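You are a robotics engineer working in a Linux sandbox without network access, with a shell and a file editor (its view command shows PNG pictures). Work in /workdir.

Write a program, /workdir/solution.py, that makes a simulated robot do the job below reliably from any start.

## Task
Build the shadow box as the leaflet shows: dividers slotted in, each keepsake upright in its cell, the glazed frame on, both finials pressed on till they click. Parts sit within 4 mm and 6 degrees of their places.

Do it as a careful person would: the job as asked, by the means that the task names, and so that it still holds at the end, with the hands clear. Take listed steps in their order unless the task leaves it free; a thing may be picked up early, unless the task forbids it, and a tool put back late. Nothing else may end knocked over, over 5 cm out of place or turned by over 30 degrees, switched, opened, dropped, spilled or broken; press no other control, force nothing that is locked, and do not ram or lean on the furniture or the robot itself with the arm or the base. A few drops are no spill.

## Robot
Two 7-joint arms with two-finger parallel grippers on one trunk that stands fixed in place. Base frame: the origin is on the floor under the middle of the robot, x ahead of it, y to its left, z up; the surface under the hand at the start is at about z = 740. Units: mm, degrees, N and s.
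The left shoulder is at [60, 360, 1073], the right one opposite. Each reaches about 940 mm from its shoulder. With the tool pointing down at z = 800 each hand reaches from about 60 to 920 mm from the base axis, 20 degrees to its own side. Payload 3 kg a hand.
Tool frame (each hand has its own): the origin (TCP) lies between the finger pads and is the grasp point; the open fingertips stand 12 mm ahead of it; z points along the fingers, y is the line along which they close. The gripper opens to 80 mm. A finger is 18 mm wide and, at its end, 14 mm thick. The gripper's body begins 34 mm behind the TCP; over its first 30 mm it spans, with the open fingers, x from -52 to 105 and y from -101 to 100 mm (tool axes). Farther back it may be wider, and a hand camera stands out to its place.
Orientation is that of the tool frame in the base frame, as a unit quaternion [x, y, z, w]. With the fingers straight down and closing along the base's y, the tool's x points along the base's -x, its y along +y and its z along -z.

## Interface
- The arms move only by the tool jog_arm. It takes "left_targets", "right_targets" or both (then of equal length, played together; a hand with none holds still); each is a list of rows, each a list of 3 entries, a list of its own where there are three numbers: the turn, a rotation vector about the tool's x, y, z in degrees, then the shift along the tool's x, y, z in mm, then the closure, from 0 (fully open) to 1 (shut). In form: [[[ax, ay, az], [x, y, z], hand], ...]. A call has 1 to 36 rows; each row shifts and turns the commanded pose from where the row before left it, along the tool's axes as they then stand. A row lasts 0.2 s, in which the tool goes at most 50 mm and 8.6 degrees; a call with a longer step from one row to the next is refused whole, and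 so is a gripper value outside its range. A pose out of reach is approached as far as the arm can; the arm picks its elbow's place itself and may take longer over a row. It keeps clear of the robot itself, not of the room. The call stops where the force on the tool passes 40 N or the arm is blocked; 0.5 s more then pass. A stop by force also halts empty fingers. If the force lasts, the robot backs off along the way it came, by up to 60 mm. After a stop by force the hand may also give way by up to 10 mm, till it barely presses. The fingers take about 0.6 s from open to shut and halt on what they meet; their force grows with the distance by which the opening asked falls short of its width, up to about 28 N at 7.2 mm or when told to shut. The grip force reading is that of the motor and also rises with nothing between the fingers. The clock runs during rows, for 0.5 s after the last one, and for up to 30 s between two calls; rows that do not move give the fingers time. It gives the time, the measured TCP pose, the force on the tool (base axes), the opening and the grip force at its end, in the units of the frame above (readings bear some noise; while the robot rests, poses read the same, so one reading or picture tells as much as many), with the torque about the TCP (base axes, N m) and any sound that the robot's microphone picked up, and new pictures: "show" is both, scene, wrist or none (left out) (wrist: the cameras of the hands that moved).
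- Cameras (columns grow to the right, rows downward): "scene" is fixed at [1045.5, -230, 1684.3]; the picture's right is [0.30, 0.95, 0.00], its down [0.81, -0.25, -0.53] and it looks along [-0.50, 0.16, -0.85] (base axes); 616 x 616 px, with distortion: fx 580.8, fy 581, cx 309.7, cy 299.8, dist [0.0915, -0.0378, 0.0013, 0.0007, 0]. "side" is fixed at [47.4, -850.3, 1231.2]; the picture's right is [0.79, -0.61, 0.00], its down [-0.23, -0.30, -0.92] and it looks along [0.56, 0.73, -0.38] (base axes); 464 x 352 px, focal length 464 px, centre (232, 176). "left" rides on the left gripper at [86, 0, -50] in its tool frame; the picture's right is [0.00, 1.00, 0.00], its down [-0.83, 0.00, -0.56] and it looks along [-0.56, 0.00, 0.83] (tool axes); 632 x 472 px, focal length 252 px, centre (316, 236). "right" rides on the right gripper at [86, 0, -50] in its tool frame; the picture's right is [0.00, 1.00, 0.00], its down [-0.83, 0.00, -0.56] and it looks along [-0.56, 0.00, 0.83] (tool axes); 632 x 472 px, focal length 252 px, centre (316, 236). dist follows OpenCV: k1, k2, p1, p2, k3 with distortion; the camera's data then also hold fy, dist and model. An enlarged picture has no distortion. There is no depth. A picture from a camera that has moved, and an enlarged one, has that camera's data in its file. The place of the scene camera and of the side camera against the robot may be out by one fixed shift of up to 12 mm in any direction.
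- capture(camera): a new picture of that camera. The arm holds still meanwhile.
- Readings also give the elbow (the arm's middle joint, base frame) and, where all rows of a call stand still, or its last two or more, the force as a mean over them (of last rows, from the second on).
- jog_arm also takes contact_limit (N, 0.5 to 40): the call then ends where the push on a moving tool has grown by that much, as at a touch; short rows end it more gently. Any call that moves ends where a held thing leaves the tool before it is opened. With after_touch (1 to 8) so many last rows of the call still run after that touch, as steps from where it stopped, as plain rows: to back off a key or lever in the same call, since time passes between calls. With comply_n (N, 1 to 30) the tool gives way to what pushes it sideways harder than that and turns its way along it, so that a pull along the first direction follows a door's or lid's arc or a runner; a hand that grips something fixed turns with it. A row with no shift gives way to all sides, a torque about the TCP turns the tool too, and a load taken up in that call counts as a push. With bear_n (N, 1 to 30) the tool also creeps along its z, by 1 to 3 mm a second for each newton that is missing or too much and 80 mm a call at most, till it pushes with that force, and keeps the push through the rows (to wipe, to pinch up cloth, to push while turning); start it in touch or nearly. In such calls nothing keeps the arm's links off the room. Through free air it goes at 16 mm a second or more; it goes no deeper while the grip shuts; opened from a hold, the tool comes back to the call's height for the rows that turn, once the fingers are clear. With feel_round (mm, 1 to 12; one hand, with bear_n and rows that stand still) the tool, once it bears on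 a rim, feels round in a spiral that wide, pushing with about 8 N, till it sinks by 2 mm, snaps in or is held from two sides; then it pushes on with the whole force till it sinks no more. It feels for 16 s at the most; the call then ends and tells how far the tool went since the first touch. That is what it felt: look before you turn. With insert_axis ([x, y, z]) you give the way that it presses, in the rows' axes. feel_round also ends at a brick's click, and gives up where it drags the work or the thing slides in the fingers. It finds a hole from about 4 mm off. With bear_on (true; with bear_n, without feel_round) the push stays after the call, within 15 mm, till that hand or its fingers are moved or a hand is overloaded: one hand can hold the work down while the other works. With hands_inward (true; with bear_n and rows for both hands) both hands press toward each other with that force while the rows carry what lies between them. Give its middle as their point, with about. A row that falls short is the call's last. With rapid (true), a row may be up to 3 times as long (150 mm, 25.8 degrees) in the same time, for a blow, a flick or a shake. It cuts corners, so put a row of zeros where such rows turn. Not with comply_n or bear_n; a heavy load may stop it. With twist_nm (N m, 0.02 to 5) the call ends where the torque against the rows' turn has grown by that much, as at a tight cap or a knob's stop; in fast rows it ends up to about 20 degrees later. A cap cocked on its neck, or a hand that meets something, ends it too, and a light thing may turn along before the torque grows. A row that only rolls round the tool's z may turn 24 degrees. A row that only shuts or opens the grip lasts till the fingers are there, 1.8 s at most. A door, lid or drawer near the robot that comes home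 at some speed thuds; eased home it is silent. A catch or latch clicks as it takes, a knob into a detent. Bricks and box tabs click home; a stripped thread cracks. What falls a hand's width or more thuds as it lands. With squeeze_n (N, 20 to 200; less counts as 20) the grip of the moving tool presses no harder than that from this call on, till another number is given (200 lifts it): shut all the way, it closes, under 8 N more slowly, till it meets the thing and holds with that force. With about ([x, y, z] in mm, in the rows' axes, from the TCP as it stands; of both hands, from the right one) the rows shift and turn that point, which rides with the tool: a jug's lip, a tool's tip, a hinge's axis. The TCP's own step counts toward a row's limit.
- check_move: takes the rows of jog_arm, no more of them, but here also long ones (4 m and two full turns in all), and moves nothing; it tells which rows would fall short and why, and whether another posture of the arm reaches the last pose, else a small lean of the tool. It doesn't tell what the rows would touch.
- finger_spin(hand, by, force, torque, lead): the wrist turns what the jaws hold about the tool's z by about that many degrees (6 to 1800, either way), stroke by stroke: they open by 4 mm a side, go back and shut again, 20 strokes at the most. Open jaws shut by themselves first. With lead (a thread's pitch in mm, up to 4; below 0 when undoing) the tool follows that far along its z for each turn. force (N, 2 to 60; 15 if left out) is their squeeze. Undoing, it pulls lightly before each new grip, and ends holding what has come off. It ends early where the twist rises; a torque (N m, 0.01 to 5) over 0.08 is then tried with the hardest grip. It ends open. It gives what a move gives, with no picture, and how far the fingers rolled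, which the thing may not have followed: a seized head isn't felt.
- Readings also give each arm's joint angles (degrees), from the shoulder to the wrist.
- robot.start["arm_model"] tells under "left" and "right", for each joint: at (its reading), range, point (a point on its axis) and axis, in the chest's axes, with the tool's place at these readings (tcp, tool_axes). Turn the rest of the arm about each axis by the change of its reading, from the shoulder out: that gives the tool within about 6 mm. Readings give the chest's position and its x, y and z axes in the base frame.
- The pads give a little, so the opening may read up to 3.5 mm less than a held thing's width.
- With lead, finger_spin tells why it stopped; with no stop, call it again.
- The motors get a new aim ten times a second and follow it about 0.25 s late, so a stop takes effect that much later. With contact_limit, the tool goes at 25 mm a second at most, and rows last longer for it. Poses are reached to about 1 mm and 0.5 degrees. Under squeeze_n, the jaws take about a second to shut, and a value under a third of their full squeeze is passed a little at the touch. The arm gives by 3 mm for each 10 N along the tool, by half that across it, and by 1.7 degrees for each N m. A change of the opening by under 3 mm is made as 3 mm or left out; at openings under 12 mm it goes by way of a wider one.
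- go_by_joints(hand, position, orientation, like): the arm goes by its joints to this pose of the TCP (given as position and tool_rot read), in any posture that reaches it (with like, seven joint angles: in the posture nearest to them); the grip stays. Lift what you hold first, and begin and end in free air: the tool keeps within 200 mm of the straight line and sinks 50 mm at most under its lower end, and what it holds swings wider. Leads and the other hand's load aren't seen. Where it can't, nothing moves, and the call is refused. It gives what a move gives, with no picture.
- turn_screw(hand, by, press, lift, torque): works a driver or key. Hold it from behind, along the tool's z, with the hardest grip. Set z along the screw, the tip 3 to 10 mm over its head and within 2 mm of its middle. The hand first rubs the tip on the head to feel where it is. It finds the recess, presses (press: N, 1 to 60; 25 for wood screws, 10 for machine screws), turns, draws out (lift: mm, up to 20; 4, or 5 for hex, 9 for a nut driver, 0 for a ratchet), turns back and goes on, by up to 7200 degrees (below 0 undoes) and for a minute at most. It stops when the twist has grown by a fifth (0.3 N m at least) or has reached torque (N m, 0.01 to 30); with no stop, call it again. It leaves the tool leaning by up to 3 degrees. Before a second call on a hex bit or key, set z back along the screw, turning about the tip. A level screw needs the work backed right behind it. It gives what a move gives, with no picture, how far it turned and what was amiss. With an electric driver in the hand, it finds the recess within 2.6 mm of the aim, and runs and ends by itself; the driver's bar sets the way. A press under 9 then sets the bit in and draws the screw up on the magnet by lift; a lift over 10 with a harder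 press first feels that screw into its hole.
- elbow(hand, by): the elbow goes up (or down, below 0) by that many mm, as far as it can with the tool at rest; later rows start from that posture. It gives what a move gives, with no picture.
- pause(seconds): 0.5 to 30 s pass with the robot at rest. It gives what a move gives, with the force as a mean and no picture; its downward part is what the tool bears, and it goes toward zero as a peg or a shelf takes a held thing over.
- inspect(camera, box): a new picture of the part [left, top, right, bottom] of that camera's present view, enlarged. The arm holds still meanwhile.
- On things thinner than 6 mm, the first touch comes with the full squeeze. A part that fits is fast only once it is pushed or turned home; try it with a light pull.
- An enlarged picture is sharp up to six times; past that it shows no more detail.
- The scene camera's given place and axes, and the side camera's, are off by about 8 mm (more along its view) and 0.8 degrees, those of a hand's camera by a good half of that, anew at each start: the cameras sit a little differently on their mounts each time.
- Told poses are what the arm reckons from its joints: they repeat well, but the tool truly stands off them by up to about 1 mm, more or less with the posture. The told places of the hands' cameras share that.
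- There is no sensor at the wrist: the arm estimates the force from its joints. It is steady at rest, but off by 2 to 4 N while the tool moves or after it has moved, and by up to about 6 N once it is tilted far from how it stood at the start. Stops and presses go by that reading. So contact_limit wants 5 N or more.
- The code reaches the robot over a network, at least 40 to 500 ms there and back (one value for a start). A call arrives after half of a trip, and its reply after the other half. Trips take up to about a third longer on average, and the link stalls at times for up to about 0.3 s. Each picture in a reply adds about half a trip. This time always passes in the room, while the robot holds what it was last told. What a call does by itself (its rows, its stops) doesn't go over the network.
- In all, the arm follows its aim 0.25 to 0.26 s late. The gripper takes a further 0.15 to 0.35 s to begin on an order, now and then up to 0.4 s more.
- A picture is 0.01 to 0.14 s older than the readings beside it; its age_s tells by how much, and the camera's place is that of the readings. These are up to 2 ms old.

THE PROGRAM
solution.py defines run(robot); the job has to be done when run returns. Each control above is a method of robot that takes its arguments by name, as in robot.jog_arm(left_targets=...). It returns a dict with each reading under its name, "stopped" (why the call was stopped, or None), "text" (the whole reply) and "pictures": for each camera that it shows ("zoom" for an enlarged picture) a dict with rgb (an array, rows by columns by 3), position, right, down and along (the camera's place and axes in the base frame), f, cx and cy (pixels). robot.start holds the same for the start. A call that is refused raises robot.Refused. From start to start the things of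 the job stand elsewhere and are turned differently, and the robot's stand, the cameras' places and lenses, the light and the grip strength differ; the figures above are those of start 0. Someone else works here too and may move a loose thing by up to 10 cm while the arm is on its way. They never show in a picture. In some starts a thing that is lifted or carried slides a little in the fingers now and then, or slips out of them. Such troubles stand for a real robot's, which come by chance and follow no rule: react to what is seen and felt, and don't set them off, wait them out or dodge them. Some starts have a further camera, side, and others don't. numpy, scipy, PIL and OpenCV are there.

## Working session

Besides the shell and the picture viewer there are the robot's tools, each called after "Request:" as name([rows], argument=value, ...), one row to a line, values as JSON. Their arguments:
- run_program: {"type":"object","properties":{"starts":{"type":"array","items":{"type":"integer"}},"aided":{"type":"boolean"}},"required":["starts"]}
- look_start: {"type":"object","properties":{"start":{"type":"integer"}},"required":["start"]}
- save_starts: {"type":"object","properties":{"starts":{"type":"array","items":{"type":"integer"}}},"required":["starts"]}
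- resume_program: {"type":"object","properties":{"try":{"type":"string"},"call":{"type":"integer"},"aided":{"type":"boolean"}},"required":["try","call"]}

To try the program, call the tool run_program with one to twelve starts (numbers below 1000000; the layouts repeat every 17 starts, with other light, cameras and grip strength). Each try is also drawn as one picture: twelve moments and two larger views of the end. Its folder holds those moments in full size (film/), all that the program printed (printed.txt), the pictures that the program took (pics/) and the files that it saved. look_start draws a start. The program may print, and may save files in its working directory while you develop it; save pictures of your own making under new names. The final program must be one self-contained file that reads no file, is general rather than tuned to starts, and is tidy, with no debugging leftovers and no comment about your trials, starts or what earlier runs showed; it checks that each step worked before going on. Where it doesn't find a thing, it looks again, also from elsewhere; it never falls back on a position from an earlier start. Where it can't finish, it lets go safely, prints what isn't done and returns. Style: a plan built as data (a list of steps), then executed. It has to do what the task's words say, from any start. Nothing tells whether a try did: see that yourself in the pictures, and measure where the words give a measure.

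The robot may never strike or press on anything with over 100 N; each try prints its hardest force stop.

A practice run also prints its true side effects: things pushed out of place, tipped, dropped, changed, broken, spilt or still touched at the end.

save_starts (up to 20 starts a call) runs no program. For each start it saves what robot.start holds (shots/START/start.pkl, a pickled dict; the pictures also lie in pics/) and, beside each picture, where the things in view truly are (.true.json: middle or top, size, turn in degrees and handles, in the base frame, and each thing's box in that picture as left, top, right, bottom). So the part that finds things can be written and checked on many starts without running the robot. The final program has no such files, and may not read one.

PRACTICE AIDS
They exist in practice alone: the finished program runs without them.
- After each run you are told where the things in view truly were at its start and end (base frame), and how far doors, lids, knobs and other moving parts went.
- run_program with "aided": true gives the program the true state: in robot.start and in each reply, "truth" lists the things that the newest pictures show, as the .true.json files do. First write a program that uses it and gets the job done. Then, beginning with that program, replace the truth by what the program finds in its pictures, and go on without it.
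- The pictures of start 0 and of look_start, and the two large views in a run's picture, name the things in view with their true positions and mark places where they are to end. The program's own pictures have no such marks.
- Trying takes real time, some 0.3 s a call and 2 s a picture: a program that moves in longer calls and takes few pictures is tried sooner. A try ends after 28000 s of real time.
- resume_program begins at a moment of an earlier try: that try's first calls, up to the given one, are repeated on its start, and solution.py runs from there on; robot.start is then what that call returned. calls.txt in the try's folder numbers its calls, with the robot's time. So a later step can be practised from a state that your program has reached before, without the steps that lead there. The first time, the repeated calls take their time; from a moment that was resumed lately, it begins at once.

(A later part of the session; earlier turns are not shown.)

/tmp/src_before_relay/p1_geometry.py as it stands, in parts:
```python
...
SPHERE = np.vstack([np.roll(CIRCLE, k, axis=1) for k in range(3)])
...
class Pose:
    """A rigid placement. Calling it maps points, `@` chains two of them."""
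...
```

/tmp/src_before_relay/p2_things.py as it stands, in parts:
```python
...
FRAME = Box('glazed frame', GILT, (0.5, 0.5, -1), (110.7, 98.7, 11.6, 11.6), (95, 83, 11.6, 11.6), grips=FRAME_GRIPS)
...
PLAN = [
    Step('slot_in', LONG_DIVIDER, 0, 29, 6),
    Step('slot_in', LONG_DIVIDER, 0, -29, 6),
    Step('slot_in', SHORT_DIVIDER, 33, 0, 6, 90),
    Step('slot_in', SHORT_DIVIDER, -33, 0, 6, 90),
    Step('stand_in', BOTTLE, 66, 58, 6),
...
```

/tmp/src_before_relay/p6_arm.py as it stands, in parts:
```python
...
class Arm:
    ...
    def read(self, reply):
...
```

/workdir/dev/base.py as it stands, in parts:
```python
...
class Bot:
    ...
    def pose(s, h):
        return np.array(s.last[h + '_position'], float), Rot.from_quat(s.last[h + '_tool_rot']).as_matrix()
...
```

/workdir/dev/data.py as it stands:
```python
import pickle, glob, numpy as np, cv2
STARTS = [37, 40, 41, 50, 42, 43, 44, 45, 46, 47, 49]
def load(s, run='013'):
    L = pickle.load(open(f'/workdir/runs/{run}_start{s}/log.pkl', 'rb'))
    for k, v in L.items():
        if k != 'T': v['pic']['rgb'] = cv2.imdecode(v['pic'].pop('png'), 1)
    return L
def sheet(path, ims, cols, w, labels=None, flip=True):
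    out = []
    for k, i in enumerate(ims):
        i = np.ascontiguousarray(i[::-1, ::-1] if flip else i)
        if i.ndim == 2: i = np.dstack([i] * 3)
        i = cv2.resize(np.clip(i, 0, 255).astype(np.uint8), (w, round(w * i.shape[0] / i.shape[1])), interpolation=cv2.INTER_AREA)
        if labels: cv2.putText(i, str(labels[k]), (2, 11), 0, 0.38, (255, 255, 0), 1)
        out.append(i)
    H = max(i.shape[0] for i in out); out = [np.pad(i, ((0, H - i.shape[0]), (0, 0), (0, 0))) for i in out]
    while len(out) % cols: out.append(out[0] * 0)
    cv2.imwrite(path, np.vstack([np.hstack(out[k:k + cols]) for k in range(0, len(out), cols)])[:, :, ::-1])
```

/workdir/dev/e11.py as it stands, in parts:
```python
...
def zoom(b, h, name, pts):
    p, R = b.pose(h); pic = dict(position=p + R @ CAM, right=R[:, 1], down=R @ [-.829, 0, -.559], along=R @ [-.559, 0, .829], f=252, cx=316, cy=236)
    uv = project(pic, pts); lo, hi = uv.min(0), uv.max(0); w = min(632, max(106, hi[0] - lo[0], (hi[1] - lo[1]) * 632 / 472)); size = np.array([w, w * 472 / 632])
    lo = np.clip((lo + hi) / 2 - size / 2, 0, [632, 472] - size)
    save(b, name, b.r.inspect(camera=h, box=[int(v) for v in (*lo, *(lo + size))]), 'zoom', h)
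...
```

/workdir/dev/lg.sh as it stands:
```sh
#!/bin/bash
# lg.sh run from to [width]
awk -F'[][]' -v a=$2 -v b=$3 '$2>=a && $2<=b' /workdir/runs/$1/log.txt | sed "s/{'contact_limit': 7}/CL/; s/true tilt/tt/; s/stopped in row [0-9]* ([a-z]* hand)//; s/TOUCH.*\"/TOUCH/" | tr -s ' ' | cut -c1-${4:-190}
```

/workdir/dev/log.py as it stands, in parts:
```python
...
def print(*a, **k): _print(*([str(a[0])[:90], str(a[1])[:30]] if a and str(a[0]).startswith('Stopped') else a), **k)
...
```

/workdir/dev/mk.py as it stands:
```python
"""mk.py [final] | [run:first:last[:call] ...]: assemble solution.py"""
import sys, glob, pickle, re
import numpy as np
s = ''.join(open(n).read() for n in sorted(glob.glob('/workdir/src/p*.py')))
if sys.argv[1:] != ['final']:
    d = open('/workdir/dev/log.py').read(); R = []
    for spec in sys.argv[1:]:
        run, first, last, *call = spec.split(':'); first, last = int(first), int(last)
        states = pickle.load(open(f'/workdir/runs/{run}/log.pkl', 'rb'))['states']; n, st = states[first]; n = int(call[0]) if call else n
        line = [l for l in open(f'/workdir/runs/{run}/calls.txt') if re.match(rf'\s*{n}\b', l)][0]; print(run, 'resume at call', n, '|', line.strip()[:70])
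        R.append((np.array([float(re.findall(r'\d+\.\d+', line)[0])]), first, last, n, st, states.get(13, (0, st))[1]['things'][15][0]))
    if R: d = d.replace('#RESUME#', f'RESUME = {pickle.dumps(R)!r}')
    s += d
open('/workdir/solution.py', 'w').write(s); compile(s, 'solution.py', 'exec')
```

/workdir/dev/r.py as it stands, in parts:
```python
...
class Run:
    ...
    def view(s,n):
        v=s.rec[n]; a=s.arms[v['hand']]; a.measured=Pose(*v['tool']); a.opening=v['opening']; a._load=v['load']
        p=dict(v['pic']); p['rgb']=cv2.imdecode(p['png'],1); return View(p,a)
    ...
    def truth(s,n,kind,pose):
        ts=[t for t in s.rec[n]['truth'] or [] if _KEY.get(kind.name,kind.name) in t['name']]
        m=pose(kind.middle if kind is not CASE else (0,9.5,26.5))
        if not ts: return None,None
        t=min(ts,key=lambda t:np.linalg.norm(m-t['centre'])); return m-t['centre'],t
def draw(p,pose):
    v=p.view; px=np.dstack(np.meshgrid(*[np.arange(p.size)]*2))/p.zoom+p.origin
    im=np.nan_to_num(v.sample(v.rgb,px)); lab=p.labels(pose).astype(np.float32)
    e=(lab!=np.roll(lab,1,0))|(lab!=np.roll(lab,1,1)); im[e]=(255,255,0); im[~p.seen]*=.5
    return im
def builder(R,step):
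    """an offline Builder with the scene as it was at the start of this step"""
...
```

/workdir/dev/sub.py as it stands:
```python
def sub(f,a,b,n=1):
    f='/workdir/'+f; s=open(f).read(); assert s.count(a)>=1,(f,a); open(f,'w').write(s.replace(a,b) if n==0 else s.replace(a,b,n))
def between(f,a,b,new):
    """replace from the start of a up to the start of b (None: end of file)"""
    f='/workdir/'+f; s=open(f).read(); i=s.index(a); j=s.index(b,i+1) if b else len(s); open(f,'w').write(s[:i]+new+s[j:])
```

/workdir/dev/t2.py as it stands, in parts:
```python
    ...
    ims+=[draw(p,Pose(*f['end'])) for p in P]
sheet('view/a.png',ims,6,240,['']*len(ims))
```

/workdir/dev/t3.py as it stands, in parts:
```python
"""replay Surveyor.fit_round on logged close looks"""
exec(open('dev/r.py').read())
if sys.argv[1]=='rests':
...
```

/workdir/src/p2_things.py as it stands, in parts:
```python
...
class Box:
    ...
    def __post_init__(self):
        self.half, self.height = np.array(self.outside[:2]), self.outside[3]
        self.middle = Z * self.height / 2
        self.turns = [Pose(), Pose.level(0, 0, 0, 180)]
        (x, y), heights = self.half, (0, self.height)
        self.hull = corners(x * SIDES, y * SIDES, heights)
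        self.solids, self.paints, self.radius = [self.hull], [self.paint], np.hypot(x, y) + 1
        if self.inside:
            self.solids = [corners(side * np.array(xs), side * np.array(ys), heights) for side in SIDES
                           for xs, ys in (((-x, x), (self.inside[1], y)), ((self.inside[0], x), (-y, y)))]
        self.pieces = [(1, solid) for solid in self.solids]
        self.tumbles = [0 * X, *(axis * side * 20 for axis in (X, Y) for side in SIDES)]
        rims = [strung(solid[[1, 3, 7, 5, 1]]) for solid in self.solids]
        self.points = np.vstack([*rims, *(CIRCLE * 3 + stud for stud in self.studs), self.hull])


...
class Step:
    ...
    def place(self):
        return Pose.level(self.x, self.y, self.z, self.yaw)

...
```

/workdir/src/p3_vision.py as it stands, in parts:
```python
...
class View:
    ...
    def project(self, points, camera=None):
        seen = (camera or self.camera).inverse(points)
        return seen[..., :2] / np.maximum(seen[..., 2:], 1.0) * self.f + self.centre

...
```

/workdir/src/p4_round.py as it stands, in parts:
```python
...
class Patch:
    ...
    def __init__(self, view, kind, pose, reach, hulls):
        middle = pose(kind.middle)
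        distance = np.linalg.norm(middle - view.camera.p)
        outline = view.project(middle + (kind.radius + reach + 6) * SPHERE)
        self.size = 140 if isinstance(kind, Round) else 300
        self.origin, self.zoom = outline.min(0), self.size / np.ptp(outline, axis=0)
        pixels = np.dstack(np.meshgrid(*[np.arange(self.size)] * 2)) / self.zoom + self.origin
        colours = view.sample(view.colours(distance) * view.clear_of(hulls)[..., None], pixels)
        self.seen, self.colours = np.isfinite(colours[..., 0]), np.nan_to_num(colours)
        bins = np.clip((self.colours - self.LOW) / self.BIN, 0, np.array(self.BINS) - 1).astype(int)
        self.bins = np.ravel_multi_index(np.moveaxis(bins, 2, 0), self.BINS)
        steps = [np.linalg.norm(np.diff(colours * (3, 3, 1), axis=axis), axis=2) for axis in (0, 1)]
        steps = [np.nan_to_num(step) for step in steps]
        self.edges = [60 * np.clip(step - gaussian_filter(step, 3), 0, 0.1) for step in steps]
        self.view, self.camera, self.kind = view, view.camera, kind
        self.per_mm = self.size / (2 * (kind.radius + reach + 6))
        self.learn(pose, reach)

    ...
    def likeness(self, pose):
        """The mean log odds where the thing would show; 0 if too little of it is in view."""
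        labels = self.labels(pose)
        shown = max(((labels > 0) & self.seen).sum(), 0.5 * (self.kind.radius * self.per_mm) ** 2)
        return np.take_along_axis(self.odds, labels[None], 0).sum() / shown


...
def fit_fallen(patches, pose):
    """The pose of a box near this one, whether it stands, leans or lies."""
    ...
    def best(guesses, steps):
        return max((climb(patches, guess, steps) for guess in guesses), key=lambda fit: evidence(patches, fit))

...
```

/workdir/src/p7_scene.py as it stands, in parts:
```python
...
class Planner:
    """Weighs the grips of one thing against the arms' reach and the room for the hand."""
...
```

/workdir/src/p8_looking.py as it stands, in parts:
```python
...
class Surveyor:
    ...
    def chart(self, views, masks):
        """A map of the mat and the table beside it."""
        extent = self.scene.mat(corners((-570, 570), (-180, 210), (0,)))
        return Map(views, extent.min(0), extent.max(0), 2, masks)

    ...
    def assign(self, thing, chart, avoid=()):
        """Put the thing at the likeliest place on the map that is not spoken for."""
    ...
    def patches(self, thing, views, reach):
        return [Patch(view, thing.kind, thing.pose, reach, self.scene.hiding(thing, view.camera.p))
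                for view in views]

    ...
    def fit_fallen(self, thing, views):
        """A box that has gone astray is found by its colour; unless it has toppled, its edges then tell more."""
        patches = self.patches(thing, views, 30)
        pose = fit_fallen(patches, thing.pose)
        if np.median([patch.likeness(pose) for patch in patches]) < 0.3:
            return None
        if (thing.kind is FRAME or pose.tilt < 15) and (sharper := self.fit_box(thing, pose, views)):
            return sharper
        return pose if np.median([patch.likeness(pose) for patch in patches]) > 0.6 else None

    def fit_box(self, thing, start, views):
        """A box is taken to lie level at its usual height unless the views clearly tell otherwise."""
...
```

```bash
cd /workdir; dev/lg.sh 042_start180 860 960 | grep -v -E 'align|elbow' | head -60; cat dev/log.py | head -120
```

```text
[860] edges glazed frame [858, 860] shift [ 1. -2.1 -0. ] -0.46 tilt 0.0 q 0.68 ERR [-0.5 -0.1 -0.2] tt 0 yaw -90.0
[860] edges glazed frame [858, 860] shift [ 1. -2.1 -0. ] -0.46 tilt 0.0 q 0.68 ERR [-0.5 -0.1 -0.2] tt 0 yaw -90.0
[860] edges glazed frame [858, 860] shift [ 1.1 -2.2 -0.3] -0.42 tilt 0.0 q 0.71 ERR [-0.4 -0.1 -0.5] tt 0 yaw -90.0
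[860] edges glazed frame [858, 860] shift [ 0.2 -0. -0.3] 0.04 tilt 0.0 q 0.71 ERR [-0.4 -0.1 -0.5] tt 0 yaw -90.0
[860] examined glazed frame [ 559.5 -275.1 748. ] yaw 89.5 tilt 0.0 ERR [-0.5 -0.1 -0.2] tt 0 yaw -90.0
[860] misplacement [276.1 34. ]
[867] edges case [864, 867] shift [-0.9 0.7 -0. ] -0.54 tilt 0.0 q 0.45 ERR [-0.8 0.7 0.5] tt 0 yaw -91.0
[867] edges case [864, 867] shift [-0.6 11.5 -0. ] -0.61 tilt 0.0 q 0.36 ERR [-0.6 11.5 0.5] tt 0 yaw -91.0
[867] transfer right cost 3.7 open 30.6 drop 0 grip [ 0. 91. 16.8] pick [ 650.5 -275.9 764.8] [-0. 0. 0. 89.5] put [630.6 -0.7 798.8] [ 0. 0. -0. 89.5]
[874] edges glazed frame [874] shift [ 0.5 0.2 -0. ] -0.02 tilt 0.0 q 0.87 ERR [-0. 0.1 -0.2] tt 0 yaw -90.0
[875] jog right CL [649.7, -275.7, 764.8] F [-1.0, -1.4, 1.0] w 30.8 []
[877] picked w 15.5 short [-0.1 0. -1.1]
[881] SETBACK SLIP 13
[888] edges case [886, 888] shift [ 0.3 -0.9 -0. ] -0.07 tilt 0.0 q 0.49 ERR [-0.5 -0.3 0.5] tt 0 yaw -91.0
[888] edges case [886, 888] shift [ 0.3 -0.9 -0. ] -0.07 tilt 0.0 q 0.50 ERR [-0.5 -0.3 0.5] tt 0 yaw -91.0
[888] examined case [539. -0.1 748. ] yaw -91.1 tilt 0.0 ERR [-0.5 -0.3 0.5] tt 0 yaw -91.0
[893] edges glazed frame [891, 893] shift [-1.8 -0.5 -0. ] -0.27 tilt 0.0 q 0.23 ERR [ -2.4 -1.8 -17.2] tt 11 yaw -90.0
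[893] edges glazed frame [891, 893] shift [-1.8 -0.5 -0. ] -0.23 tilt 0.0 q 0.23 ERR [ -2.4 -1.8 -17.2] tt 11 yaw -90.0
[893] edges glazed frame [891, 893] shift [ 1.5 -2.5 12.4] -0.37 tilt 1.0 q 0.26 ERR [ 0.8 -3.9 -38.8] tt 11 yaw -90.0
[893] edges glazed frame [891, 893] shift [-2.6 0.5 7.5] 0.88 tilt 0.6 q 0.22 ERR [-5. -1.3 -9.7] tt 11 yaw -90.0
[898] assign glazed frame True [ 544.5 -143. 748. ] yaw 0.0 tilt 0.0
[903] edges glazed frame [901, 903] shift [ 4.8 1. -0. ] 1.42 tilt 0.0 q 0.09 ERR [ 3.3 -43. -51.2] tt 11 yaw -90.0
[903] edges glazed frame [901, 903] shift [7.8 3.9 0. ] 3.68 tilt 0.0 q 0.09 ERR [ 6.3 -40.1 -51.2] tt 11 yaw -90.0
[903] edges glazed frame [901, 903] shift [6.5 7.2 6.6] -0.90 tilt 5.6 q 0.20 ERR [ 5.6 -36.9 -44.7] tt 11 yaw -90.0
[903] edges glazed frame [901, 903] shift [1.5 6.1 5.5] -2.22 tilt 6.2 q 0.21 ERR [ 5.5 -36.9 -45.7] tt 11 yaw -90.0
[903] assign glazed frame True [ 544.5 -117. 748. ] yaw 0.0 tilt 0.0
[908] edges glazed frame [906, 908] shift [5.4 3. 0. ] -1.03 tilt 0.0 q 0.19 ERR [ 3.9 -15. -51.2] tt 11 yaw -90.0
[908] edges glazed frame [906, 908] shift [5.4 3. 0. ] -1.09 tilt 0.0 q 0.20 ERR [ 3.9 -15. -51.2] tt 11 yaw -90.0
[908] edges glazed frame [906, 908] shift [6.5 2.7 0.2] -0.81 tilt 1.3 q 0.24 ERR [ 5.2 -15.3 -51. ] tt 11 yaw -90.0
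[908] edges glazed frame [906, 908] shift [ 1.1 -0.1 -0.1] 0.24 tilt 1.0 q 0.26 ERR [ 5.1 -15.2 -51.3] tt 11 yaw -90.0
[938] assign glazed frame True [ 556.5 -121. 748. ] yaw 93.0 tilt 0.0
[945] edges glazed frame [943, 945] shift [-0.2 -4.3 -0. ] -4.25 tilt 0.0 q 0.17 ERR [ 10.3 -26.3 -51.2] tt 11 yaw -90.0
[945] edges glazed frame [943, 945] shift [ 0.2 -9.2 -0. ] -3.96 tilt 0.0 q 0.23 ERR [ 10.7 -31.2 -51.2] tt 11 yaw -90.0
[945] edges glazed frame [943, 945] shift [-0.1 -5.5 6.7] 0.08 tilt 0.4 q 0.12 ERR [ 10.5 -27.5 -44.5] tt 11 yaw -90.0
[945] edges glazed frame [943, 945] shift [-1.7 0.4 2.9] -0.06 tilt 1.1 q 0.22 ERR [ 9. -30.9 -48.3] tt 11 yaw -90.0
[945] assign glazed frame True [554.5 -73. 748. ] yaw 93.0 tilt 0.0
[950] edges glazed frame [948, 950] shift [-2.3 3. 0. ] 3.17 tilt 0.0 q 0.13 ERR [ 6.2 29. -17.2] tt 11 yaw -90.0
[950] edges glazed frame [948, 950] shift [-16.2 -27.2 0. ] -3.46 tilt 0.0 q 0.23 ERR [ -7.7 -1.2 -17.2] tt 11 yaw -90.0
[950] edges glazed frame [948, 950] shift [1.5 1. 1.5] -4.06 tilt 0.7 q 0.21 ERR [ 10. 26.9 -49.7] tt 11 yaw -90.0
[950] edges glazed frame [948, 950] shift [1.8 0.3 5.3] -0.32 tilt 0.1 q 0.31 ERR [ -5.8 -0.9 -11.9] tt 11 yaw -90.0
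[950] assign glazed frame True [ 558.5 -163. 748. ] yaw 90.0 tilt 0.0
[955] edges glazed frame [953, 955] shift [-3.4 -4.4 0. ] -0.92 tilt 0.0 q 0.10 ERR [ 9.1 -68.4 -51.2] tt 11 yaw -90.0
[955] edges glazed frame [953, 955] shift [ 2.8 33.3 0. ] 4.67 tilt 0.0 q 0.12 ERR [ 15.3 -30.7 -51.2] tt 11 yaw -90.0
[955] edges glazed frame [953, 955] shift [ 1.5 -5.6 0.7] 2.65 tilt 0.5 q 0.09 ERR [ 14. -69.6 -50.5] tt 11 yaw -90.0
[955] edges glazed frame [953, 955] shift [-0.8 -0.3 0.7] 0.06 tilt 0.6 q 0.11 ERR [ 14.5 -31.1 -50.5] tt 11 yaw -90.0


# ================================================================ DEV ONLY
import pickle, time, traceback, functools
np.set_printoptions(suppress=True, precision=1, linewidth=200)
_J = []; _F = None; _T = {}; _N = [0, 0.0]; _V = []; _SUM = []
def _log(*a): print(f'[{_N[0]}]', *a, file=_F, flush=True)
def _P(p): return 'None' if p is None else f'{p.p} yaw {p.yaw:.1f} tilt {p.tilt:.1f}'
class _Robot:
    def __init__(s, r): s._r = r; s.start = r.start; s.Refused = r.Refused; s._note(r.start)
    def _note(s, r):
        if r.get('truth'):
            _T['now'] = r['truth']
    def __getattr__(s, n):
        def f(**k):
            try: r = getattr(s._r, n)(**k)
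            except s.Refused as e: _log('      REFUSED', n, str(e)[:300]); _SUM.append('REFUSED'); _N[0] += 1; raise
            _N[0] += 1; s._note(r)
            extra = [l.replace('the force on the tool changed by as much as was asked; the commanded pose now lies on the ', 'TOUCH ')[:300] for l in r['text'].split('\n') if not l.startswith(('left_', 'right_', 'chest', 'time_s', 'stops so')) and 'joints allow' not in l and l.strip()]
            if n == 'go_by_joints': _log('      UNWIND', _J[-1][2 + (k['hand'] == 'right')][3], r[k['hand'] + '_joint angles'], r[k['hand'] + '_position'], extra); _SUM.append('U')
            if n in ('jog_arm', 'elbow', 'go_by_joints'): _J.append((_N[0], n, *[(r[h + '_position'], r[h + '_tool_rot'], r[h + '_elbow'], r[h + '_joint angles']) for h in ('left', 'right')]))
            if n == 'elbow': _log('      elbow', k, _J[-2][2 + (k['hand'] == 'right')][2], r[k['hand'] + '_elbow'], extra)
            if any('leant' in e for e in extra) and 'LEANT' not in _SUM: _SUM.append('LEANT')
            if n == 'jog_arm':
                h = 'left' if 'left_targets' in k else 'right'; o = {a: b for a, b in k.items() if 'targets' not in a}
                if extra or o: _log('      jog', h, o, r[h + '_position'], 'F', r[h + '_ft_force'], 'w', r[h + '_gripper_width'], extra)
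            elif n == 'check_move' and any('short' in x for x in r): _log('      check', r['text'][:160].replace('\n', ' '))
            return r
        return f
_KEY = {'ink bottle': 'bottle', 'watch face': 'watch', 'cotton reel': 'reel', 'china knob': 'knob', 'glazed frame': 'frame', 'long divider': 'teal', 'short divider': 'yellow'}
def _truth(kind, pose):
    ts = [t for t in _T.get('now', []) if _KEY.get(kind.name, kind.name) in t['name']]
    if not ts or pose is None: return ''
    m = pose(kind.middle if kind is not CASE else (0, 9.5, 26.5)); t = min(ts, key=lambda t: np.linalg.norm(m - t['centre']))
    return f"ERR {m - t['centre']} true tilt {t['tilt']} yaw {t['yaw']}"
def _wrap(owner, name, after=None, before=None):
    old = owner[name] if isinstance(owner, dict) else getattr(owner, name)
    def new(*a, **k):
        if before: before(*a, **k)
        r = old(*a, **k)
        if after: after(r, *a, **k)
        return r
    if isinstance(owner, dict): owner[name] = new
    else: setattr(owner, name, new)
def _vinit(r, v, picture, arm):
    p = dict(picture); p['png'] = cv2.imencode('.png', p.pop('rgb'))[1]; v.n = _N[0]
    v.rec = dict(pic=p, n=_N[0], hand=arm.name, tool=(v.tool.p, v.tool.R), opening=v.opening, load=v.load, truth=_T.get('now')); _V.append(v.rec)
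_wrap(View, '__init__', _vinit)
_wrap(Setback, '__init__', lambda r, s, *a: (_log('  SETBACK', *a), _SUM.append(f'{_N[0]}:' + str(a[0]).replace('the ', '')[:40])))
_wrap(globals(), 'calibrate', lambda r, arm, *a: _log('  calibrate', arm.name, _P(r[0]), f'q {r[1]:.2f}', r[2].p))
_FITS = []
def _fe(r, kind, pose, views, reach, *a):
    _log('    edges', kind.name, [v.n for v in views], 'shift', r[0].p - pose.p, f'{r[0].yaw - pose.yaw:.2f} tilt {r[0].tilt:.1f} q {r[1]:.2f}', _truth(kind, r[0]))
    _FITS.append(dict(kind=kind.name, start=(pose.p, pose.R), end=(r[0].p, r[0].R), views=[v.n for v in views], reach=reach))
_wrap(globals(), 'fit_edges', _fe)
def _fr(r, patches, pose, reach):
    kind = patches[0].kind
    _log('    round', kind.name, [p.view.n for p in patches], 'shift', r(kind.middle) - pose(kind.middle), f'tilt {r.tilt:.0f} like', np.array([p.likeness(r) for p in patches]), _truth(kind, r))
    _FITS.append(dict(kind=kind.name, start=(pose.p, pose.R), end=(r.p, r.R), views=[p.view.n for p in patches], reach=reach, known=[(t.kind.name, t.pose.p, t.pose.R) for t in _T['b'].scene.known()]))
_wrap(globals(), 'fit_round', _fr)
def _fd(r, patches, pose):
    kind = patches[0].kind
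    _log('    divider', kind.name, [p.view.n for p in patches], 'shift', r(kind.middle) - pose(kind.middle), _P(r), 'like', np.array([p.likeness(r) for p in patches]), _truth(kind, r))
_wrap(globals(), 'fit_fallen', _fd)
_wrap(Builder, 'take_over', lambda r, s, t, tr: _log('  handed', [(a.name, a.elbow, a.joints) for a in s.arms]), lambda s, t, tr: _SUM.append(f'{_N[0]}:relay'))
_wrap(Surveyor, '__init__', lambda r, s, *a: _T.__setitem__('b', s))
_wrap(Surveyor, 'assign', lambda r, s, t, *a: _log('  assign', t.kind.name, r, _P(t.pose)))
_wrap(Builder, 'slide', before=lambda s, t, g: (_log('  SLIDE', t.kind.name, g - t.pose.p), _SUM.append(f'{_N[0]}:slide')))
_wrap(Builder, 'set_aside', before=lambda s, t, *a: (_log('  ASIDE', t.kind.name), _SUM.append(f'{_N[0]}:aside {t.kind.name}')))
_wrap(Surveyor, 'examine', lambda r, s, t, *a, **k: _log('  examined', t.kind.name, _P(t.pose), _truth(t.kind, t.pose)))
_wrap(Builder, 'misplacement', lambda r, s, t, p: _log('  misplacement', np.array(r)))
def _state(s):
    return dict(arms={a.name: (a.mount.p, a.mount.R, a.white_balance) for a in s.arms}, mat=s.scene.mat and (s.scene.mat.p, s.scene.mat.R),
                things=[[q and (q.p, q.R) for q in (t.pose, t.place)] for t in (s.scene.case, s.scene.rack, *s.scene.parts)])
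_STATES = {}
def _step(s, step):
    i = PLAN.index(step) if step in PLAN else 13; _log('STEP', i, step)
    if i in _STATES: _SUM.append(f'{_N[0]}:redo {step.kind.name[:6]}')
    _STATES.setdefault(i, (_N[0], _state(s)))
_wrap(Surveyor, 'shift_of', lambda r, s, t, v: _log('    shift_of', t.kind.name, r[:2] if r[2] < 9 else 'UNSEEN'))
_wrap(Surveyor, 'settle', lambda r, s, k, ps, p: _log('    settle', len(ps), _P(r), 'up ratio', round(evidence(ps, r) / (1e-9 + evidence(ps, p)), 3)))
_wrap(Builder, 'carry_out', before=_step)
_wrap(Builder, 'pick_up', lambda r, s, t, tr: _log('  picked', f'w {tr.arm.opening}', 'short', tr.arm.load.pose.inverse.p - tr.grip.pose.p),
      lambda s, t, tr: _log('  transfer', tr.arm.name, f'cost {tr.cost:.1f} open {tr.opening} drop {tr.drop}', 'grip', tr.grip.pose.p, 'pick', tr.pick.p, tr.arm.attitude(tr.pick), 'put', tr.put.p, tr.arm.attitude(tr.put)))
_wrap(Builder, 'align', lambda r, s, arm, g: _log('    align', arm.measured.p - g.p, (arm.attitude(arm.measured) - arm.attitude(g)).round(2).tolist(), 'aim', arm.aim.p - g.p))
def _final(rb):
    b = _T['b']; T = rb.capture(camera='scene')['truth']; c = [t for t in T if 'case' in t['name']]
    if not c or not b.scene.case.pose: return _SUM.insert(0, 'NO CASE SEEN')
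    c = c[0]; C = Pose.level(*c['centre'][:2], 748, wrapped(c['yaw'], b.scene.case.pose.yaw, 180)) @ Pose((0, -9.5, 0)); out = []
    for st in PLAN:
        g = (C @ st.place)(st.kind.middle); ts = [t for t in T if _KEY.get(st.kind.name, st.kind.name) in t['name']]
        if not ts: out.append(st.kind.name[:6] + '?'); continue
        t = min(ts, key=lambda t: np.linalg.norm(g - t['centre'])); e = t['centre'] - g
        _log('FINAL', st.kind.name, e, t['tilt'])
        if 2.5 < np.linalg.norm(e) < 60 or (t['tilt'] > 3 and np.linalg.norm(e) < 60): out.append(f"{st.kind.name[:6]}{e}t{t['tilt']}")
    _SUM.insert(0, 'FINAL ' + ' '.join(out))
_run = run
_print = print
def print(*a, **k): _print(*([str(a[0])[:90], str(a[1])[:30]] if a and str(a[0]).startswith('Stopped') else a), **k)
RESUME = None
#RESUME#
def run(robot):
    global _F, PLAN
    _F = open('log.txt', 'w'); t0 = time.time(); _T['now'] = None; _T.pop('now')
    if RESUME:
        _, first, LAST, n, st, HOME = min(pickle.loads(RESUME), key=lambda r: np.abs(r[0] - np.r_[robot.start['time_s'], robot.start['left_position'], robot.start['right_position']][:len(r[0])]).sum()); _N[0] = n
        def bearings(s):
            for a in s.arms: a.mount = Pose(*st['arms'][a.name][:2]); a.white_balance = st['arms'][a.name][2]
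            s.scene.mat = Pose(*st['mat'])
            for t, (p, q) in zip((s.scene.case, s.scene.rack, *s.scene.parts), st['things']): t.pose, t.place = p and Pose(*p), q and Pose(*q)
            s.todo = PLAN[first:LAST + 1]; s.scene.frame.home = Pose(*HOME) if HOME else None
            if 'HOOK' in globals(): HOOK(s)
        Surveyor.get_bearings = bearings
    try:
        rb = _Robot(robot)
        if RESUME: rb.start = dict(robot.pause(seconds=0.5), pictures={h: robot.capture(camera=h)['pictures'][h] for h in ('left', 'right')})
        _run(rb)
        if 'now' in _T: _final(rb)
    except Exception: _log(traceback.format_exc()); print(traceback.format_exc()[-600:])
    finally:
```

```bash
cd /workdir; cat > /tmp/s7.py <<'E'
exec(open('dev/r.py').read())
R=Run('042_start180'); S,th=builder(R,13); sc=S.scene; th.astray=True
print(sorted(n for n in R.rec if 885<n<912))
f=[f for f in R.fits if f['views']==[891,893]][0]; th.pose=Pose(*f['start']); print(th.pose.p)
ims=[]
vs=[R.view(n) for n in (891,893)]
t0=time.time(); p=S.fit_fallen(th,vs); print(p and (p.p,p.tilt,R.truth(893,FRAME,p)),time.time()-t0)
ps=S.patches(th,vs,30); q=fit_fallen(ps,th.pose); print(q.p,q.tilt,[x.likeness(q) for x in ps],R.truth(893,FRAME,q)[0]); ims+=[draw(x,q) for x in ps]
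last=th.pose
ch=S.chart([R.view(n) for n in sorted(R.rec) if 893<n<=898],[]); print(S.assign(th,ch),th.pose.p,th.pose.yaw)
vs=[R.view(n) for n in (901,903)]
t0=time.time(); p=S.fit_fallen(th,vs); print(p and (p.p,p.tilt,R.truth(903,FRAME,p)),time.time()-t0)
ps=S.patches(th,vs,30); q=fit_fallen(ps,th.pose); print(q.p,q.tilt,[x.likeness(q) for x in ps],R.truth(903,FRAME,q)[0]); ims+=[draw(x,q) for x in ps]
cv2.imwrite('view/a.png',np.hstack(ims)[...,::-1].clip(0,255).astype(np.uint8))
if p:
    th.pose=p; pl=Planner(sc,th); goals=[(0,sc.case.pose@PLAN[13].place@s) for s in FRAME.turns]
    print([(t.arm.name,round(t.cost,1)) for t in pl.best(S.arms,FRAME.grips,goals)[:4]])
E
timeout 570 python /tmp/s7.py | sed 's/np.float64//g'
```

```text
[886, 888, 891, 893, 896, 898, 901, 903, 906, 908]
[ 545.4 -100.3  782. ]
(array([545.5, -99.5, 798.3]), 10.650846801968738, (array([ 0.6, -0.5, -1. ]), {'name': 'glazed gold frame', 'centre': [546.0, -99.0, 805.0], 'size': [222.0, 198.0, 12.0], 'yaw': -90.0, 'tilt': 11, 'foot_top_z': [781.0, 829.0]})) 2.426104784011841
[ 544.9 -100.1  798. ] 10.161832070622417 [(0.5731878130584557), (0.572743692921753)] [-0.1 -1.2 -1.2]
True [ 538.5 -127.   764. ] 0.0
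(array([ 553.3, -116.5,  777.2]), 18.675731690230716, (array([  8.9, -16.5, -22.3]), {'name': 'glazed gold frame', 'centre': [546.0, -99.0, 805.0], 'size': [222.0, 198.0, 12.0], 'yaw': -90.0, 'tilt': 11, 'foot_top_z': [781.0, 829.0]})) 2.4326086044311523
[ 553.3 -116.5  777.2] 18.675731690230716 [(1.0639949843755236), (0.5279285080209597)] [  8.9 -16.5 -22.3]
[('right', (5.2)), ('right', (8.7)), ('left', (11.3)), ('left', (14.9))]
```

View /workdir/view/a.png

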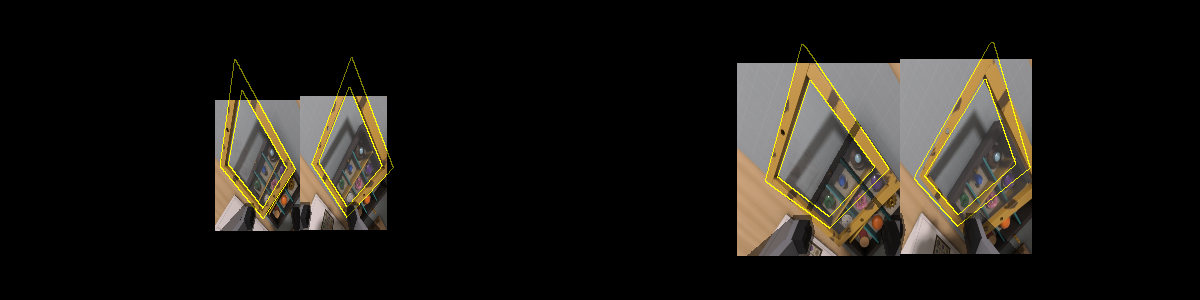

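```bash
cd /workdir; cat dev/td.py | head -40; cat dev/td2.py | head -40; cp -r src /tmp/src_bak0
```

```text
exec(open('dev/r.py').read())
ims=[]
for name,step,wide,close in (('035_start164',0,[101,103],[106,108]),('035_start154',2,[231,233],[226,228]),('035_start167',2,[214,216],[214,216])):
    R=Run(name); n,st=max((s for s in R.L['states'].values() if s[0]<close[0]),key=lambda s:s[0])
    S=Surveyor.__new__(Surveyor); S.scene=sc=Scene(); sc.mat=Pose(*st['mat'])
    for t,(p,q) in zip((sc.case,sc.rack,*sc.parts),st['things']): t.pose,t.place=p and Pose(*p),q and Pose(*q)
    kind=PLAN[step].kind; goal=(sc.case.pose@PLAN[step].place).p
    th=min([p for p in sc.parts if p.kind is kind and not p.place],key=lambda p:np.linalg.norm(p.middle-goal)); th.astray=True
    t0=time.time()
    ch=S.chart([R.view(n) for n in wide],[o for o in sc.known(th) if o is not sc.case and o is not sc.rack])
    c=ch.seek_divider(kind); print(name,f'{time.time()-t0:.0f}s',[(round(float(s),2),p(kind.middle).round().tolist(),round(p.yaw),round(p.tilt)) for s,p in c[:4]])
    th.pose=c[0][1]; V=[R.view(n) for n in close]; t0=time.time()
    P=S.patches(th,V,30); pose=fit_divider(P,th.pose); e,t=R.truth(close[-1],kind,pose)
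    print(f'  {time.time()-t0:.0f}s err',e,f'yaw {pose.yaw:.1f} tilt {pose.tilt:.1f}',t['yaw'],t['tilt'],np.array([p.likeness(pose) for p in P]))
    ims+=[draw(p,pose) for p in P]
sheet('view/a.png',ims,3,450,['']*len(ims))
exec(open('dev/r.py').read())
rng=np.random.default_rng(0)
for name in sys.argv[1:]:
    R=Run(name); seen=set()
    for f in R.fits:
        if 'divider' not in f['kind'] or len(f['views'])<2 or tuple(f['views']) in seen: continue
        seen.add(tuple(f['views'])); close=f['views']
        step,(n,st)=max(((k,s) for k,s in R.L['states'].items() if s[0]<close[0]),key=lambda s:s[1][0])
        S=Surveyor.__new__(Surveyor); S.scene=sc=Scene(); sc.mat=Pose(*st['mat'])
        for t,(p,q) in zip((sc.case,sc.rack,*sc.parts),st['things']): t.pose,t.place=p and Pose(*p),q and Pose(*q)
        kind=PLAN[step].kind; goal=(sc.case.pose@PLAN[step].place).p
        th=min([p for p in sc.parts if p.kind is kind and not p.place],key=lambda p:np.linalg.norm(p.middle-goal)); th.astray=True
        th.pose=Pose(*f['start'])@Pose.level(*rng.normal(size=2)*(8,3),0,rng.normal()*2); V=[R.view(n) for n in close]
        P=S.patches(th,V,30); raw=fit_divider(P,th.pose); print(np.array([p.likeness(raw) for p in P]),end=" "); pose=S.fit_divider(th,V)
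        print(name[-3:],close[0],kind.name[:5],'raw',R.truth(close[-1],kind,raw)[0],f'{raw.tilt:.0f}', pose and (R.truth(close[-1],kind,pose)[0],round(pose.tilt)))
        if len(seen)>=8: break
```

```bash
cd /workdir; sed -i 's/fit_divider/fit_fallen/g; s/seek_divider/seek_fallen/; s/\[o for o in sc.known(th) if o is not sc.case and o is not sc.rack\]/sc.masks(th,1)/' dev/td.py dev/td2.py
python dev/td.py > /tmp/td0.txt 2>&1 & python dev/td2.py 042_start170 042_start171 042_start173 042_start177 > /tmp/td20.txt 2>&1; wait
python - <<'E'
import sys; sys.path.insert(0,'/workdir/dev')
from sub import *
sub('src/p4_round.py',"""        outline = view.project(middle + (kind.radius + reach + 6) * SPHERE)
        self.size = 140 if isinstance(kind, Round) else 300
        self.origin, self.zoom = outline.min(0), self.size / np.ptp(outline, axis=0)
""","""        outline = view.project(middle + (kind.radius + reach + 6) * SPHERE)
        outline = np.clip(outline, -0.1 * view.size, 1.1 * view.size)
        self.size = 140 if isinstance(kind, Round) else 300
        self.origin, self.zoom = outline.min(0), self.size / np.maximum(np.ptp(outline, axis=0), 20)
""")
sub('src/p4_round.py',"self.per_mm = self.size / (2 * (kind.radius + reach + 6))","self.per_mm = view.f / distance * math.sqrt(self.zoom.prod())")
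E
python dev/td.py > /tmp/td1.txt 2>&1 & python dev/td2.py 042_start170 042_start171 042_start173 042_start177 > /tmp/td21.txt 2>&1; wait; python /tmp/s7.py | sed 's/np.float64//g' | cut -c1-150; for f in td0 td1 td20 td21; do echo $f; sed 's/np.float64//g' /tmp/$f.txt | cut -c1-170; done
```

```text
[886, 888, 891, 893, 896, 898, 901, 903, 906, 908]
[ 545.4 -100.3  782. ]
(array([545.5, -99.5, 798.3]), 10.69932168204054, (array([ 0.6, -0.5, -1. ]), {'name': 'glazed gold frame', 'centre': [546.0, -99.0, 805.0], 'size': [
[545.3 -99.6 798.4] 10.598186014271462 [(2.4382284778315286), (2.453484758555814)] [ 0.4 -0.6 -0.9]
True [ 538.5 -127.   764. ] 0.0
(array([ 550.4, -113.8,  775.8]), 19.071264739797932, (array([  5.9, -13.7, -23.7]), {'name': 'glazed gold frame', 'centre': [546.0, -99.0, 805.0], 's
[ 550.4 -113.8  775.8] 19.071264739797932 [(0.9298852482297612), (0.9558553925952423)] [  5.9 -13.7 -23.7]
[('right', (5.1)), ('right', (8.8)), ('left', (11.2)), ('left', (14.7))]
td0
035_start164 6s [(0.94, [587.0, 52.0, 784.0], 90, 90), (0.67, [587.0, 58.0, 766.0], 93, 90), (0.57, [593.0, 154.0, 750.0], 84, 90), (0.56, [583.0, 80.0, 750.0], 84, 90)]
  2s err [ 1.1 -0.9 -1.3] yaw 91.2 tilt 90.8 -90.0 90 [1.5 1.6]
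035_start154 10s [(0.9, [663.0, 222.0, 766.0], 105, 90), (0.81, [661.0, 226.0, 750.0], 105, 90), (0.8, [661.0, 222.0, 784.0], 105, 90), (0.53, [651.0, 250.0, 750.0], 96, 
  2s err [ 0.4 -0.4  0.2] yaw 104.2 tilt 87.6 -76.0 90 [2.6 2.8]
035_start167 10s [(0.77, [559.0, 275.0, 766.0], 93, 0), (0.62, [559.0, 249.0, 766.0], 93, 0), (0.61, [559.0, 301.0, 766.0], 93, 0), (0.39, [563.0, 265.0, 750.0], 90, 90)]
  2s err [-1.5  0.7  0.5] yaw 91.0 tilt 0.6 -89.0 0 [0.5 1.1]
td1
035_start164 6s [(0.94, [587.0, 52.0, 784.0], 90, 90), (0.67, [587.0, 58.0, 766.0], 93, 90), (0.57, [593.0, 154.0, 750.0], 84, 90), (0.56, [583.0, 80.0, 750.0], 84, 90)]
  2s err [ 1.1 -0.7 -1.1] yaw 91.1 tilt 90.8 -90.0 90 [2.5 2.7]
035_start154 10s [(0.9, [663.0, 222.0, 766.0], 105, 90), (0.81, [661.0, 226.0, 750.0], 105, 90), (0.8, [661.0, 222.0, 784.0], 105, 90), (0.53, [651.0, 250.0, 750.0], 96, 
  2s err [ 0.4 -0.5  0.3] yaw 104.2 tilt 89.2 -76.0 90 [2.8 2.8]
035_start167 10s [(0.77, [559.0, 275.0, 766.0], 93, 0), (0.62, [559.0, 249.0, 766.0], 93, 0), (0.61, [559.0, 301.0, 766.0], 93, 0), (0.39, [563.0, 265.0, 750.0], 90, 90)]
  2s err [-1.5  0.4  0.6] yaw 91.0 tilt 0.5 -89.0 0 [0.8 2.2]
td20
[0.8 0.8] 170 67 long  raw [-0.2  0.5  0.7] 0 (array([-0.3,  0.5,  0.5]), 0)
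[0.4 0.8] 170 105 long  raw [-0.4  0.5  0.5] 0 (array([-0.4, -1.3,  0.5]), 0)
[0.8 0.8] 170 110 long  raw [-0.3  0.6 -0.1] 0 (array([-0.4,  0.5,  0.5]), 0)
[0.7 0.8] 170 146 long  raw [ 0.4 -0.1  1. ] 0 (array([ 0.5, -0.5,  0.5]), 0)
[1.1 1.2] 170 151 short raw [0.5 0.2 0.9] 0 (array([ 0.3, -0.1,  0.5]), 0)
[0.9 1. ] 170 239 short raw [-1.1  1.4  0.9] 0 (array([-0.4,  1.2,  0.5]), 0)
[0.7 1.1] 170 248 short raw [-0.3  0.2  0.8] 1 (array([-0.5,  0.1,  0.5]), 0)
[1.  0.9] 170 283 short raw [-0.3  1.2  1.3] 0 (array([0.3, 1. , 0.5]), 0)
[0.8 0.7] 171 67 long  raw [ 0.9 -1.2  0.4] 0 (array([ 0.8, -1. ,  0.5]), 0)
[0.8 0.8] 171 102 long  raw [ 0.3 -1.2  0.3] 1 (array([ 0.3, -2.3,  0.5]), 0)
[0.8 0.8] 171 108 long  raw [ 0.8 -1.  -0.4] 0 (array([ 0.7, -1.6,  0.5]), 0)
[0.8 0.8] 171 142 long  raw [ 0.5 -0.6 -0.1] 1 (array([ 0.4, -2. ,  0.5]), 0)
[1.1 1. ] 171 148 short raw [ 0.8 -1.2  0.4] 0 (array([ 0.7, -0.8,  0.5]), 0)
[0.7 0.7] 173 67 long  raw [-0.8 -1.2  0.4] 1 (array([-1. , -1.6,  0.5]), 0)
[1.1 0.3 1.2] 173 189 long  raw [-1.9 -0.3 -0.2] 9 (array([-0.7, -0.5, -1.1]), 9)
[0.8 0.8] 173 228 long  raw [-0.8 -1.   0.3] 1 (array([-0.3, -1.3,  0.5]), 0)
[0.7 0.8] 173 237 long  raw [-0.6 -2.2  0.3] 1 (array([-0.8, -1.8,  0.5]), 0)
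[0.8 0.7] 173 275 long  raw [-0.5 -0.8  0.5] 0 (array([-1.5, -0.9,  0.5]), 0)
[1.1 1.2] 173 280 short raw [-1.1 -1.8  1.2] 0 (array([-1.2, -1.7,  0.5]), 0)
[0.9 1.1] 173 320 short raw [-1.5 -2.3  2.1] 0 (array([-1.5, -3.1,  0.5]), 0)
[0.8 1.1] 173 325 short raw [-1.1 -1.5  0.9] 0 (array([-1.2, -1.8,  0.5]), 0)
[0.9 0.8] 177 67 long  raw [0.5 0.2 0.8] 0 (array([ 0.3, -0.2,  0.5]), 0)
[0.9 0.9] 177 105 long  raw [ 0.  -0.2  0.8] 0 (array([ 0. , -1.2,  0.5]), 0)
[0.9 0.8] 177 111 long  raw [ 0.6 -0.2  0.5] 0 (array([ 0.4, -0.3,  0.5]), 0)
[0.9 0.8] 177 177 long  raw [ 0.5 -1.1  0.3] 1 (array([ 0.4, -1.3,  0.5]), 0)
[1.2 1.1] 177 183 short raw [ 0.6 -0.4  1.5] 0 (array([ 0.3, -0.4,  0.5]), 0)
[1.1 1. ] 177 217 short raw [-0.3 -0.1  1.3] 0 (array([ 1.2, -0.3,  0.5]), 0)
[0.8 1.1] 177 223 short raw [0.7 0.  0.8] 1 (array([0.5, 0. , 0.5]), 0)
[1.2 1.1] 177 263 short raw [ 1.4 -0.5  1. ] 1 (array([ 0.9, -0.7,  0.5]), 0)
td21
[1.5 1.5] 170 67 long  raw [-0.2  0.6  0.7] 0 (array([-0.3,  0.5,  0.5]), 0)
[0.7 1.6] 170 105 long  raw [-0.5  0.3  0.8] 0 (array([-0.4, -1.3,  0.5]), 0)
[1.5 1.5] 170 110 long  raw [-0.4  0.5 -0. ] 0 (array([-0.4,  0.5,  0.5]), 0)
[1.3 1.6] 170 146 long  raw [0.4 0.3 1.2] 0 (array([ 0.5, -0.5,  0.5]), 0)
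[1.8 1.9] 170 151 short raw [ 0.5 -0.1  0.9] 0 (array([ 0.3, -0.1,  0.5]), 0)
[1.8 1.9] 170 239 short raw [-0.9  1.4  0.8] 0 (array([-0.4,  1.2,  0.5]), 0)
[1.2 1.8] 170 248 short raw [-0.3  0.5  1. ] 1 (array([-0.5,  0.1,  0.5]), 0)
[1.7 1.5] 170 283 short raw [-1.2  1.2  1.3] 0 (array([0.3, 1. , 0.5]), 0)
[1.7 1.4] 171 67 long  raw [ 0.9 -0.9  0. ] 0 (array([ 0.8, -1. ,  0.5]), 0)
[1.7 1.5] 171 102 long  raw [ 0.4 -0.8  0.1] 0 (array([ 0.3, -2.3,  0.5]), 0)
[1.7 1.5] 171 108 long  raw [ 0.8 -1.  -0.2] 0 (array([ 0.7, -1.6,  0.5]), 0)
[1.7 1.5] 171 142 long  raw [ 0.5 -0.8 -0.2] 0 (array([ 0.4, -2. ,  0.5]), 0)
[2.  1.8] 171 148 short raw [ 0.8 -0.8  0.4] 0 (array([ 0.7, -0.8,  0.5]), 0)
[1.4 1.5] 173 67 long  raw [-0.8 -1.5  0.2] 0 (array([-1. , -1.6,  0.5]), 0)
[2.1 0.5 2.4] 173 189 long  raw [-1.4 -0.3 -0.3] 9 (array([-0.7, -0.5, -1.1]), 9)
[1.5 1.5] 173 228 long  raw [-0.2 -1.   0.4] 1 (array([-0.3, -1.3,  0.5]), 0)
[1.5 1.5] 173 237 long  raw [-0.6 -1.8  0.4] 0 (array([-0.8, -1.8,  0.5]), 0)
[1.5 1.4] 173 275 long  raw [-0.7 -0.8  0.6] 0 (array([-1.5, -0.9,  0.5]), 0)
[1.8 1.9] 173 280 short raw [-1.1 -1.6  1.1] 0 (array([-1.2, -1.7,  0.5]), 0)
[1.5 1.9] 173 320 short raw [-1.5 -1.6  1.9] 0 (array([-1.5, -3.1,  0.5]), 0)
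[1.3 1.8] 173 325 short raw [-1.2 -1.1  0.9] 0 (array([-1.2, -1.8,  0.5]), 0)
[1.6 1.4] 177 67 long  raw [ 0.5 -0.2  1.1] 0 (array([ 0.3, -0.2,  0.5]), 0)
[1.6 1.5] 177 105 long  raw [0.  0.3 0.8] 0 (array([ 0. , -1.2,  0.5]), 0)
[1.6 1.4] 177 111 long  raw [0.5 0.1 0.5] 0 (array([ 0.4, -0.3,  0.5]), 0)
[1.6 1.4] 177 177 long  raw [0.5 0.  0.4] 1 (array([ 0.4, -1.3,  0.5]), 0)
[1.9 1.7] 177 183 short raw [ 0.5 -0.6  1.6] 0 (array([ 0.3, -0.4,  0.5]), 0)
[1.9 1.6] 177 217 short raw [-0.4 -0.1  1.3] 1 (array([ 1.2, -0.3,  0.5]), 0)
[1.4 1.7] 177 223 short raw [ 0.7 -0.2  0.7] 1 (array([0.5, 0. , 0.5]), 0)
[1.9 1.7] 177 263 short raw [ 2.4 -0.5  1.1] 1 (array([ 0.9, -0.7,  0.5]), 0)
```

```bash
cd /workdir; python - <<'E'
import sys; sys.path.insert(0,'/workdir/dev')
from sub import *
sub('src/p2_things.py',"self.tumbles = [0 * X, *(axis","self.tumbles = [0 * Z, 90 * Z, *(axis")
sub('src/p8_looking.py',"""        if np.median([patch.likeness(pose) for patch in patches]) < 0.3:
            return None
        if (thing.kind is FRAME or pose.tilt < 15) and (sharper := self.fit_box(thing, pose, views)):
            return sharper
        return pose if np.median([patch.likeness(pose) for patch in patches]) > 0.6 else None
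""","""        likeness = np.median([patch.likeness(pose) for patch in patches])
        if likeness > 0.6 and (thing.kind is FRAME or pose.tilt < 15):
            return self.fit_box(thing, pose, views) or (pose if likeness > 1.2 else None)
        return pose if likeness > 1.2 else None
""")
E
python /tmp/s7.py | sed 's/np.float64//g' | cut -c1-150; ls runs | grep -E '^042' | xargs timeout 500 python dev/t3.py fallen > /tmp/f.txt & timeout 500 python dev/t3.py up 042_start171 042_start178 035_start160 035_start161 > /tmp/up.txt; wait; grep -c ok /tmp/f.txt /tmp/up.txt; grep BAD /tmp/f.txt /tmp/up.txt
```

```text
[886, 888, 891, 893, 896, 898, 901, 903, 906, 908]
[ 545.4 -100.3  782. ]
(array([545.5, -99.5, 798.3]), 10.69932168204054, (array([ 0.6, -0.5, -1. ]), {'name': 'glazed gold frame', 'centre': [546.0, -99.0, 805.0], 'size': [
[545.3 -99.6 798.4] 10.598186014271462 [(2.4382284778315286), (2.453484758555814)] [ 0.4 -0.6 -0.9]
True [ 538.5 -127.   764. ] 0.0
None 2.402095317840576
[ 550.4 -113.8  775.8] 19.071264739797932 [(0.9298852482297612), (0.9558553925952423)] [  5.9 -13.7 -23.7]
/tmp/f.txt:31
/tmp/up.txt:78
/tmp/f.txt:170 798 cog tt 178 free 6 -> None None 2s BAD
/tmp/f.txt:171 1326 watch  tt 121 free 51 -> 49 [ 4.8  0.5 -6.2] 1s BAD
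/tmp/f.txt:171 1450 watch  tt 90 free 79 -> None None 1s BAD
/tmp/f.txt:172 833 nest tt 139 free 42 -> 41 [5.7 1.9 5.8] 2s BAD
/tmp/f.txt:173 641 watch  tt 180 free 7 -> 0 [-0.7 -1.4  0.6] 1s BAD
/tmp/f.txt:173 682 watch  tt 180 free 55 -> None None 1s BAD
/tmp/f.txt:178 461 watch  tt 180 free 76 -> None None 1s BAD
```

```bash
cd /workdir; sed -i 's/self.tumbles = \[0 \* Z, 90 \* Z, /self.tumbles = [0 * Z, /' src/p2_things.py; python dev/mk.py; tail -12 dev/log.py
```

```text
            s.todo = PLAN[first:LAST + 1]; s.scene.frame.home = Pose(*HOME) if HOME else None
            if 'HOOK' in globals(): HOOK(s)
        Surveyor.get_bearings = bearings
    try:
        rb = _Robot(robot)
        if RESUME: rb.start = dict(robot.pause(seconds=0.5), pictures={h: robot.capture(camera=h)['pictures'][h] for h in ('left', 'right')})
        _run(rb)
        if 'now' in _T: _final(rb)
    except Exception: _log(traceback.format_exc()); print(traceback.format_exc()[-600:])
    finally:
        pickle.dump(dict(views=_V, joints=_J, fits=_FITS, states=_STATES, end=_state(_T['b'])), open('log.pkl', 'wb'))
        print(f'{time.time() - t0:.0f}s cpu {time.process_time():.0f}s n {_N[0]}', '; '.join(_SUM)[:330])
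```

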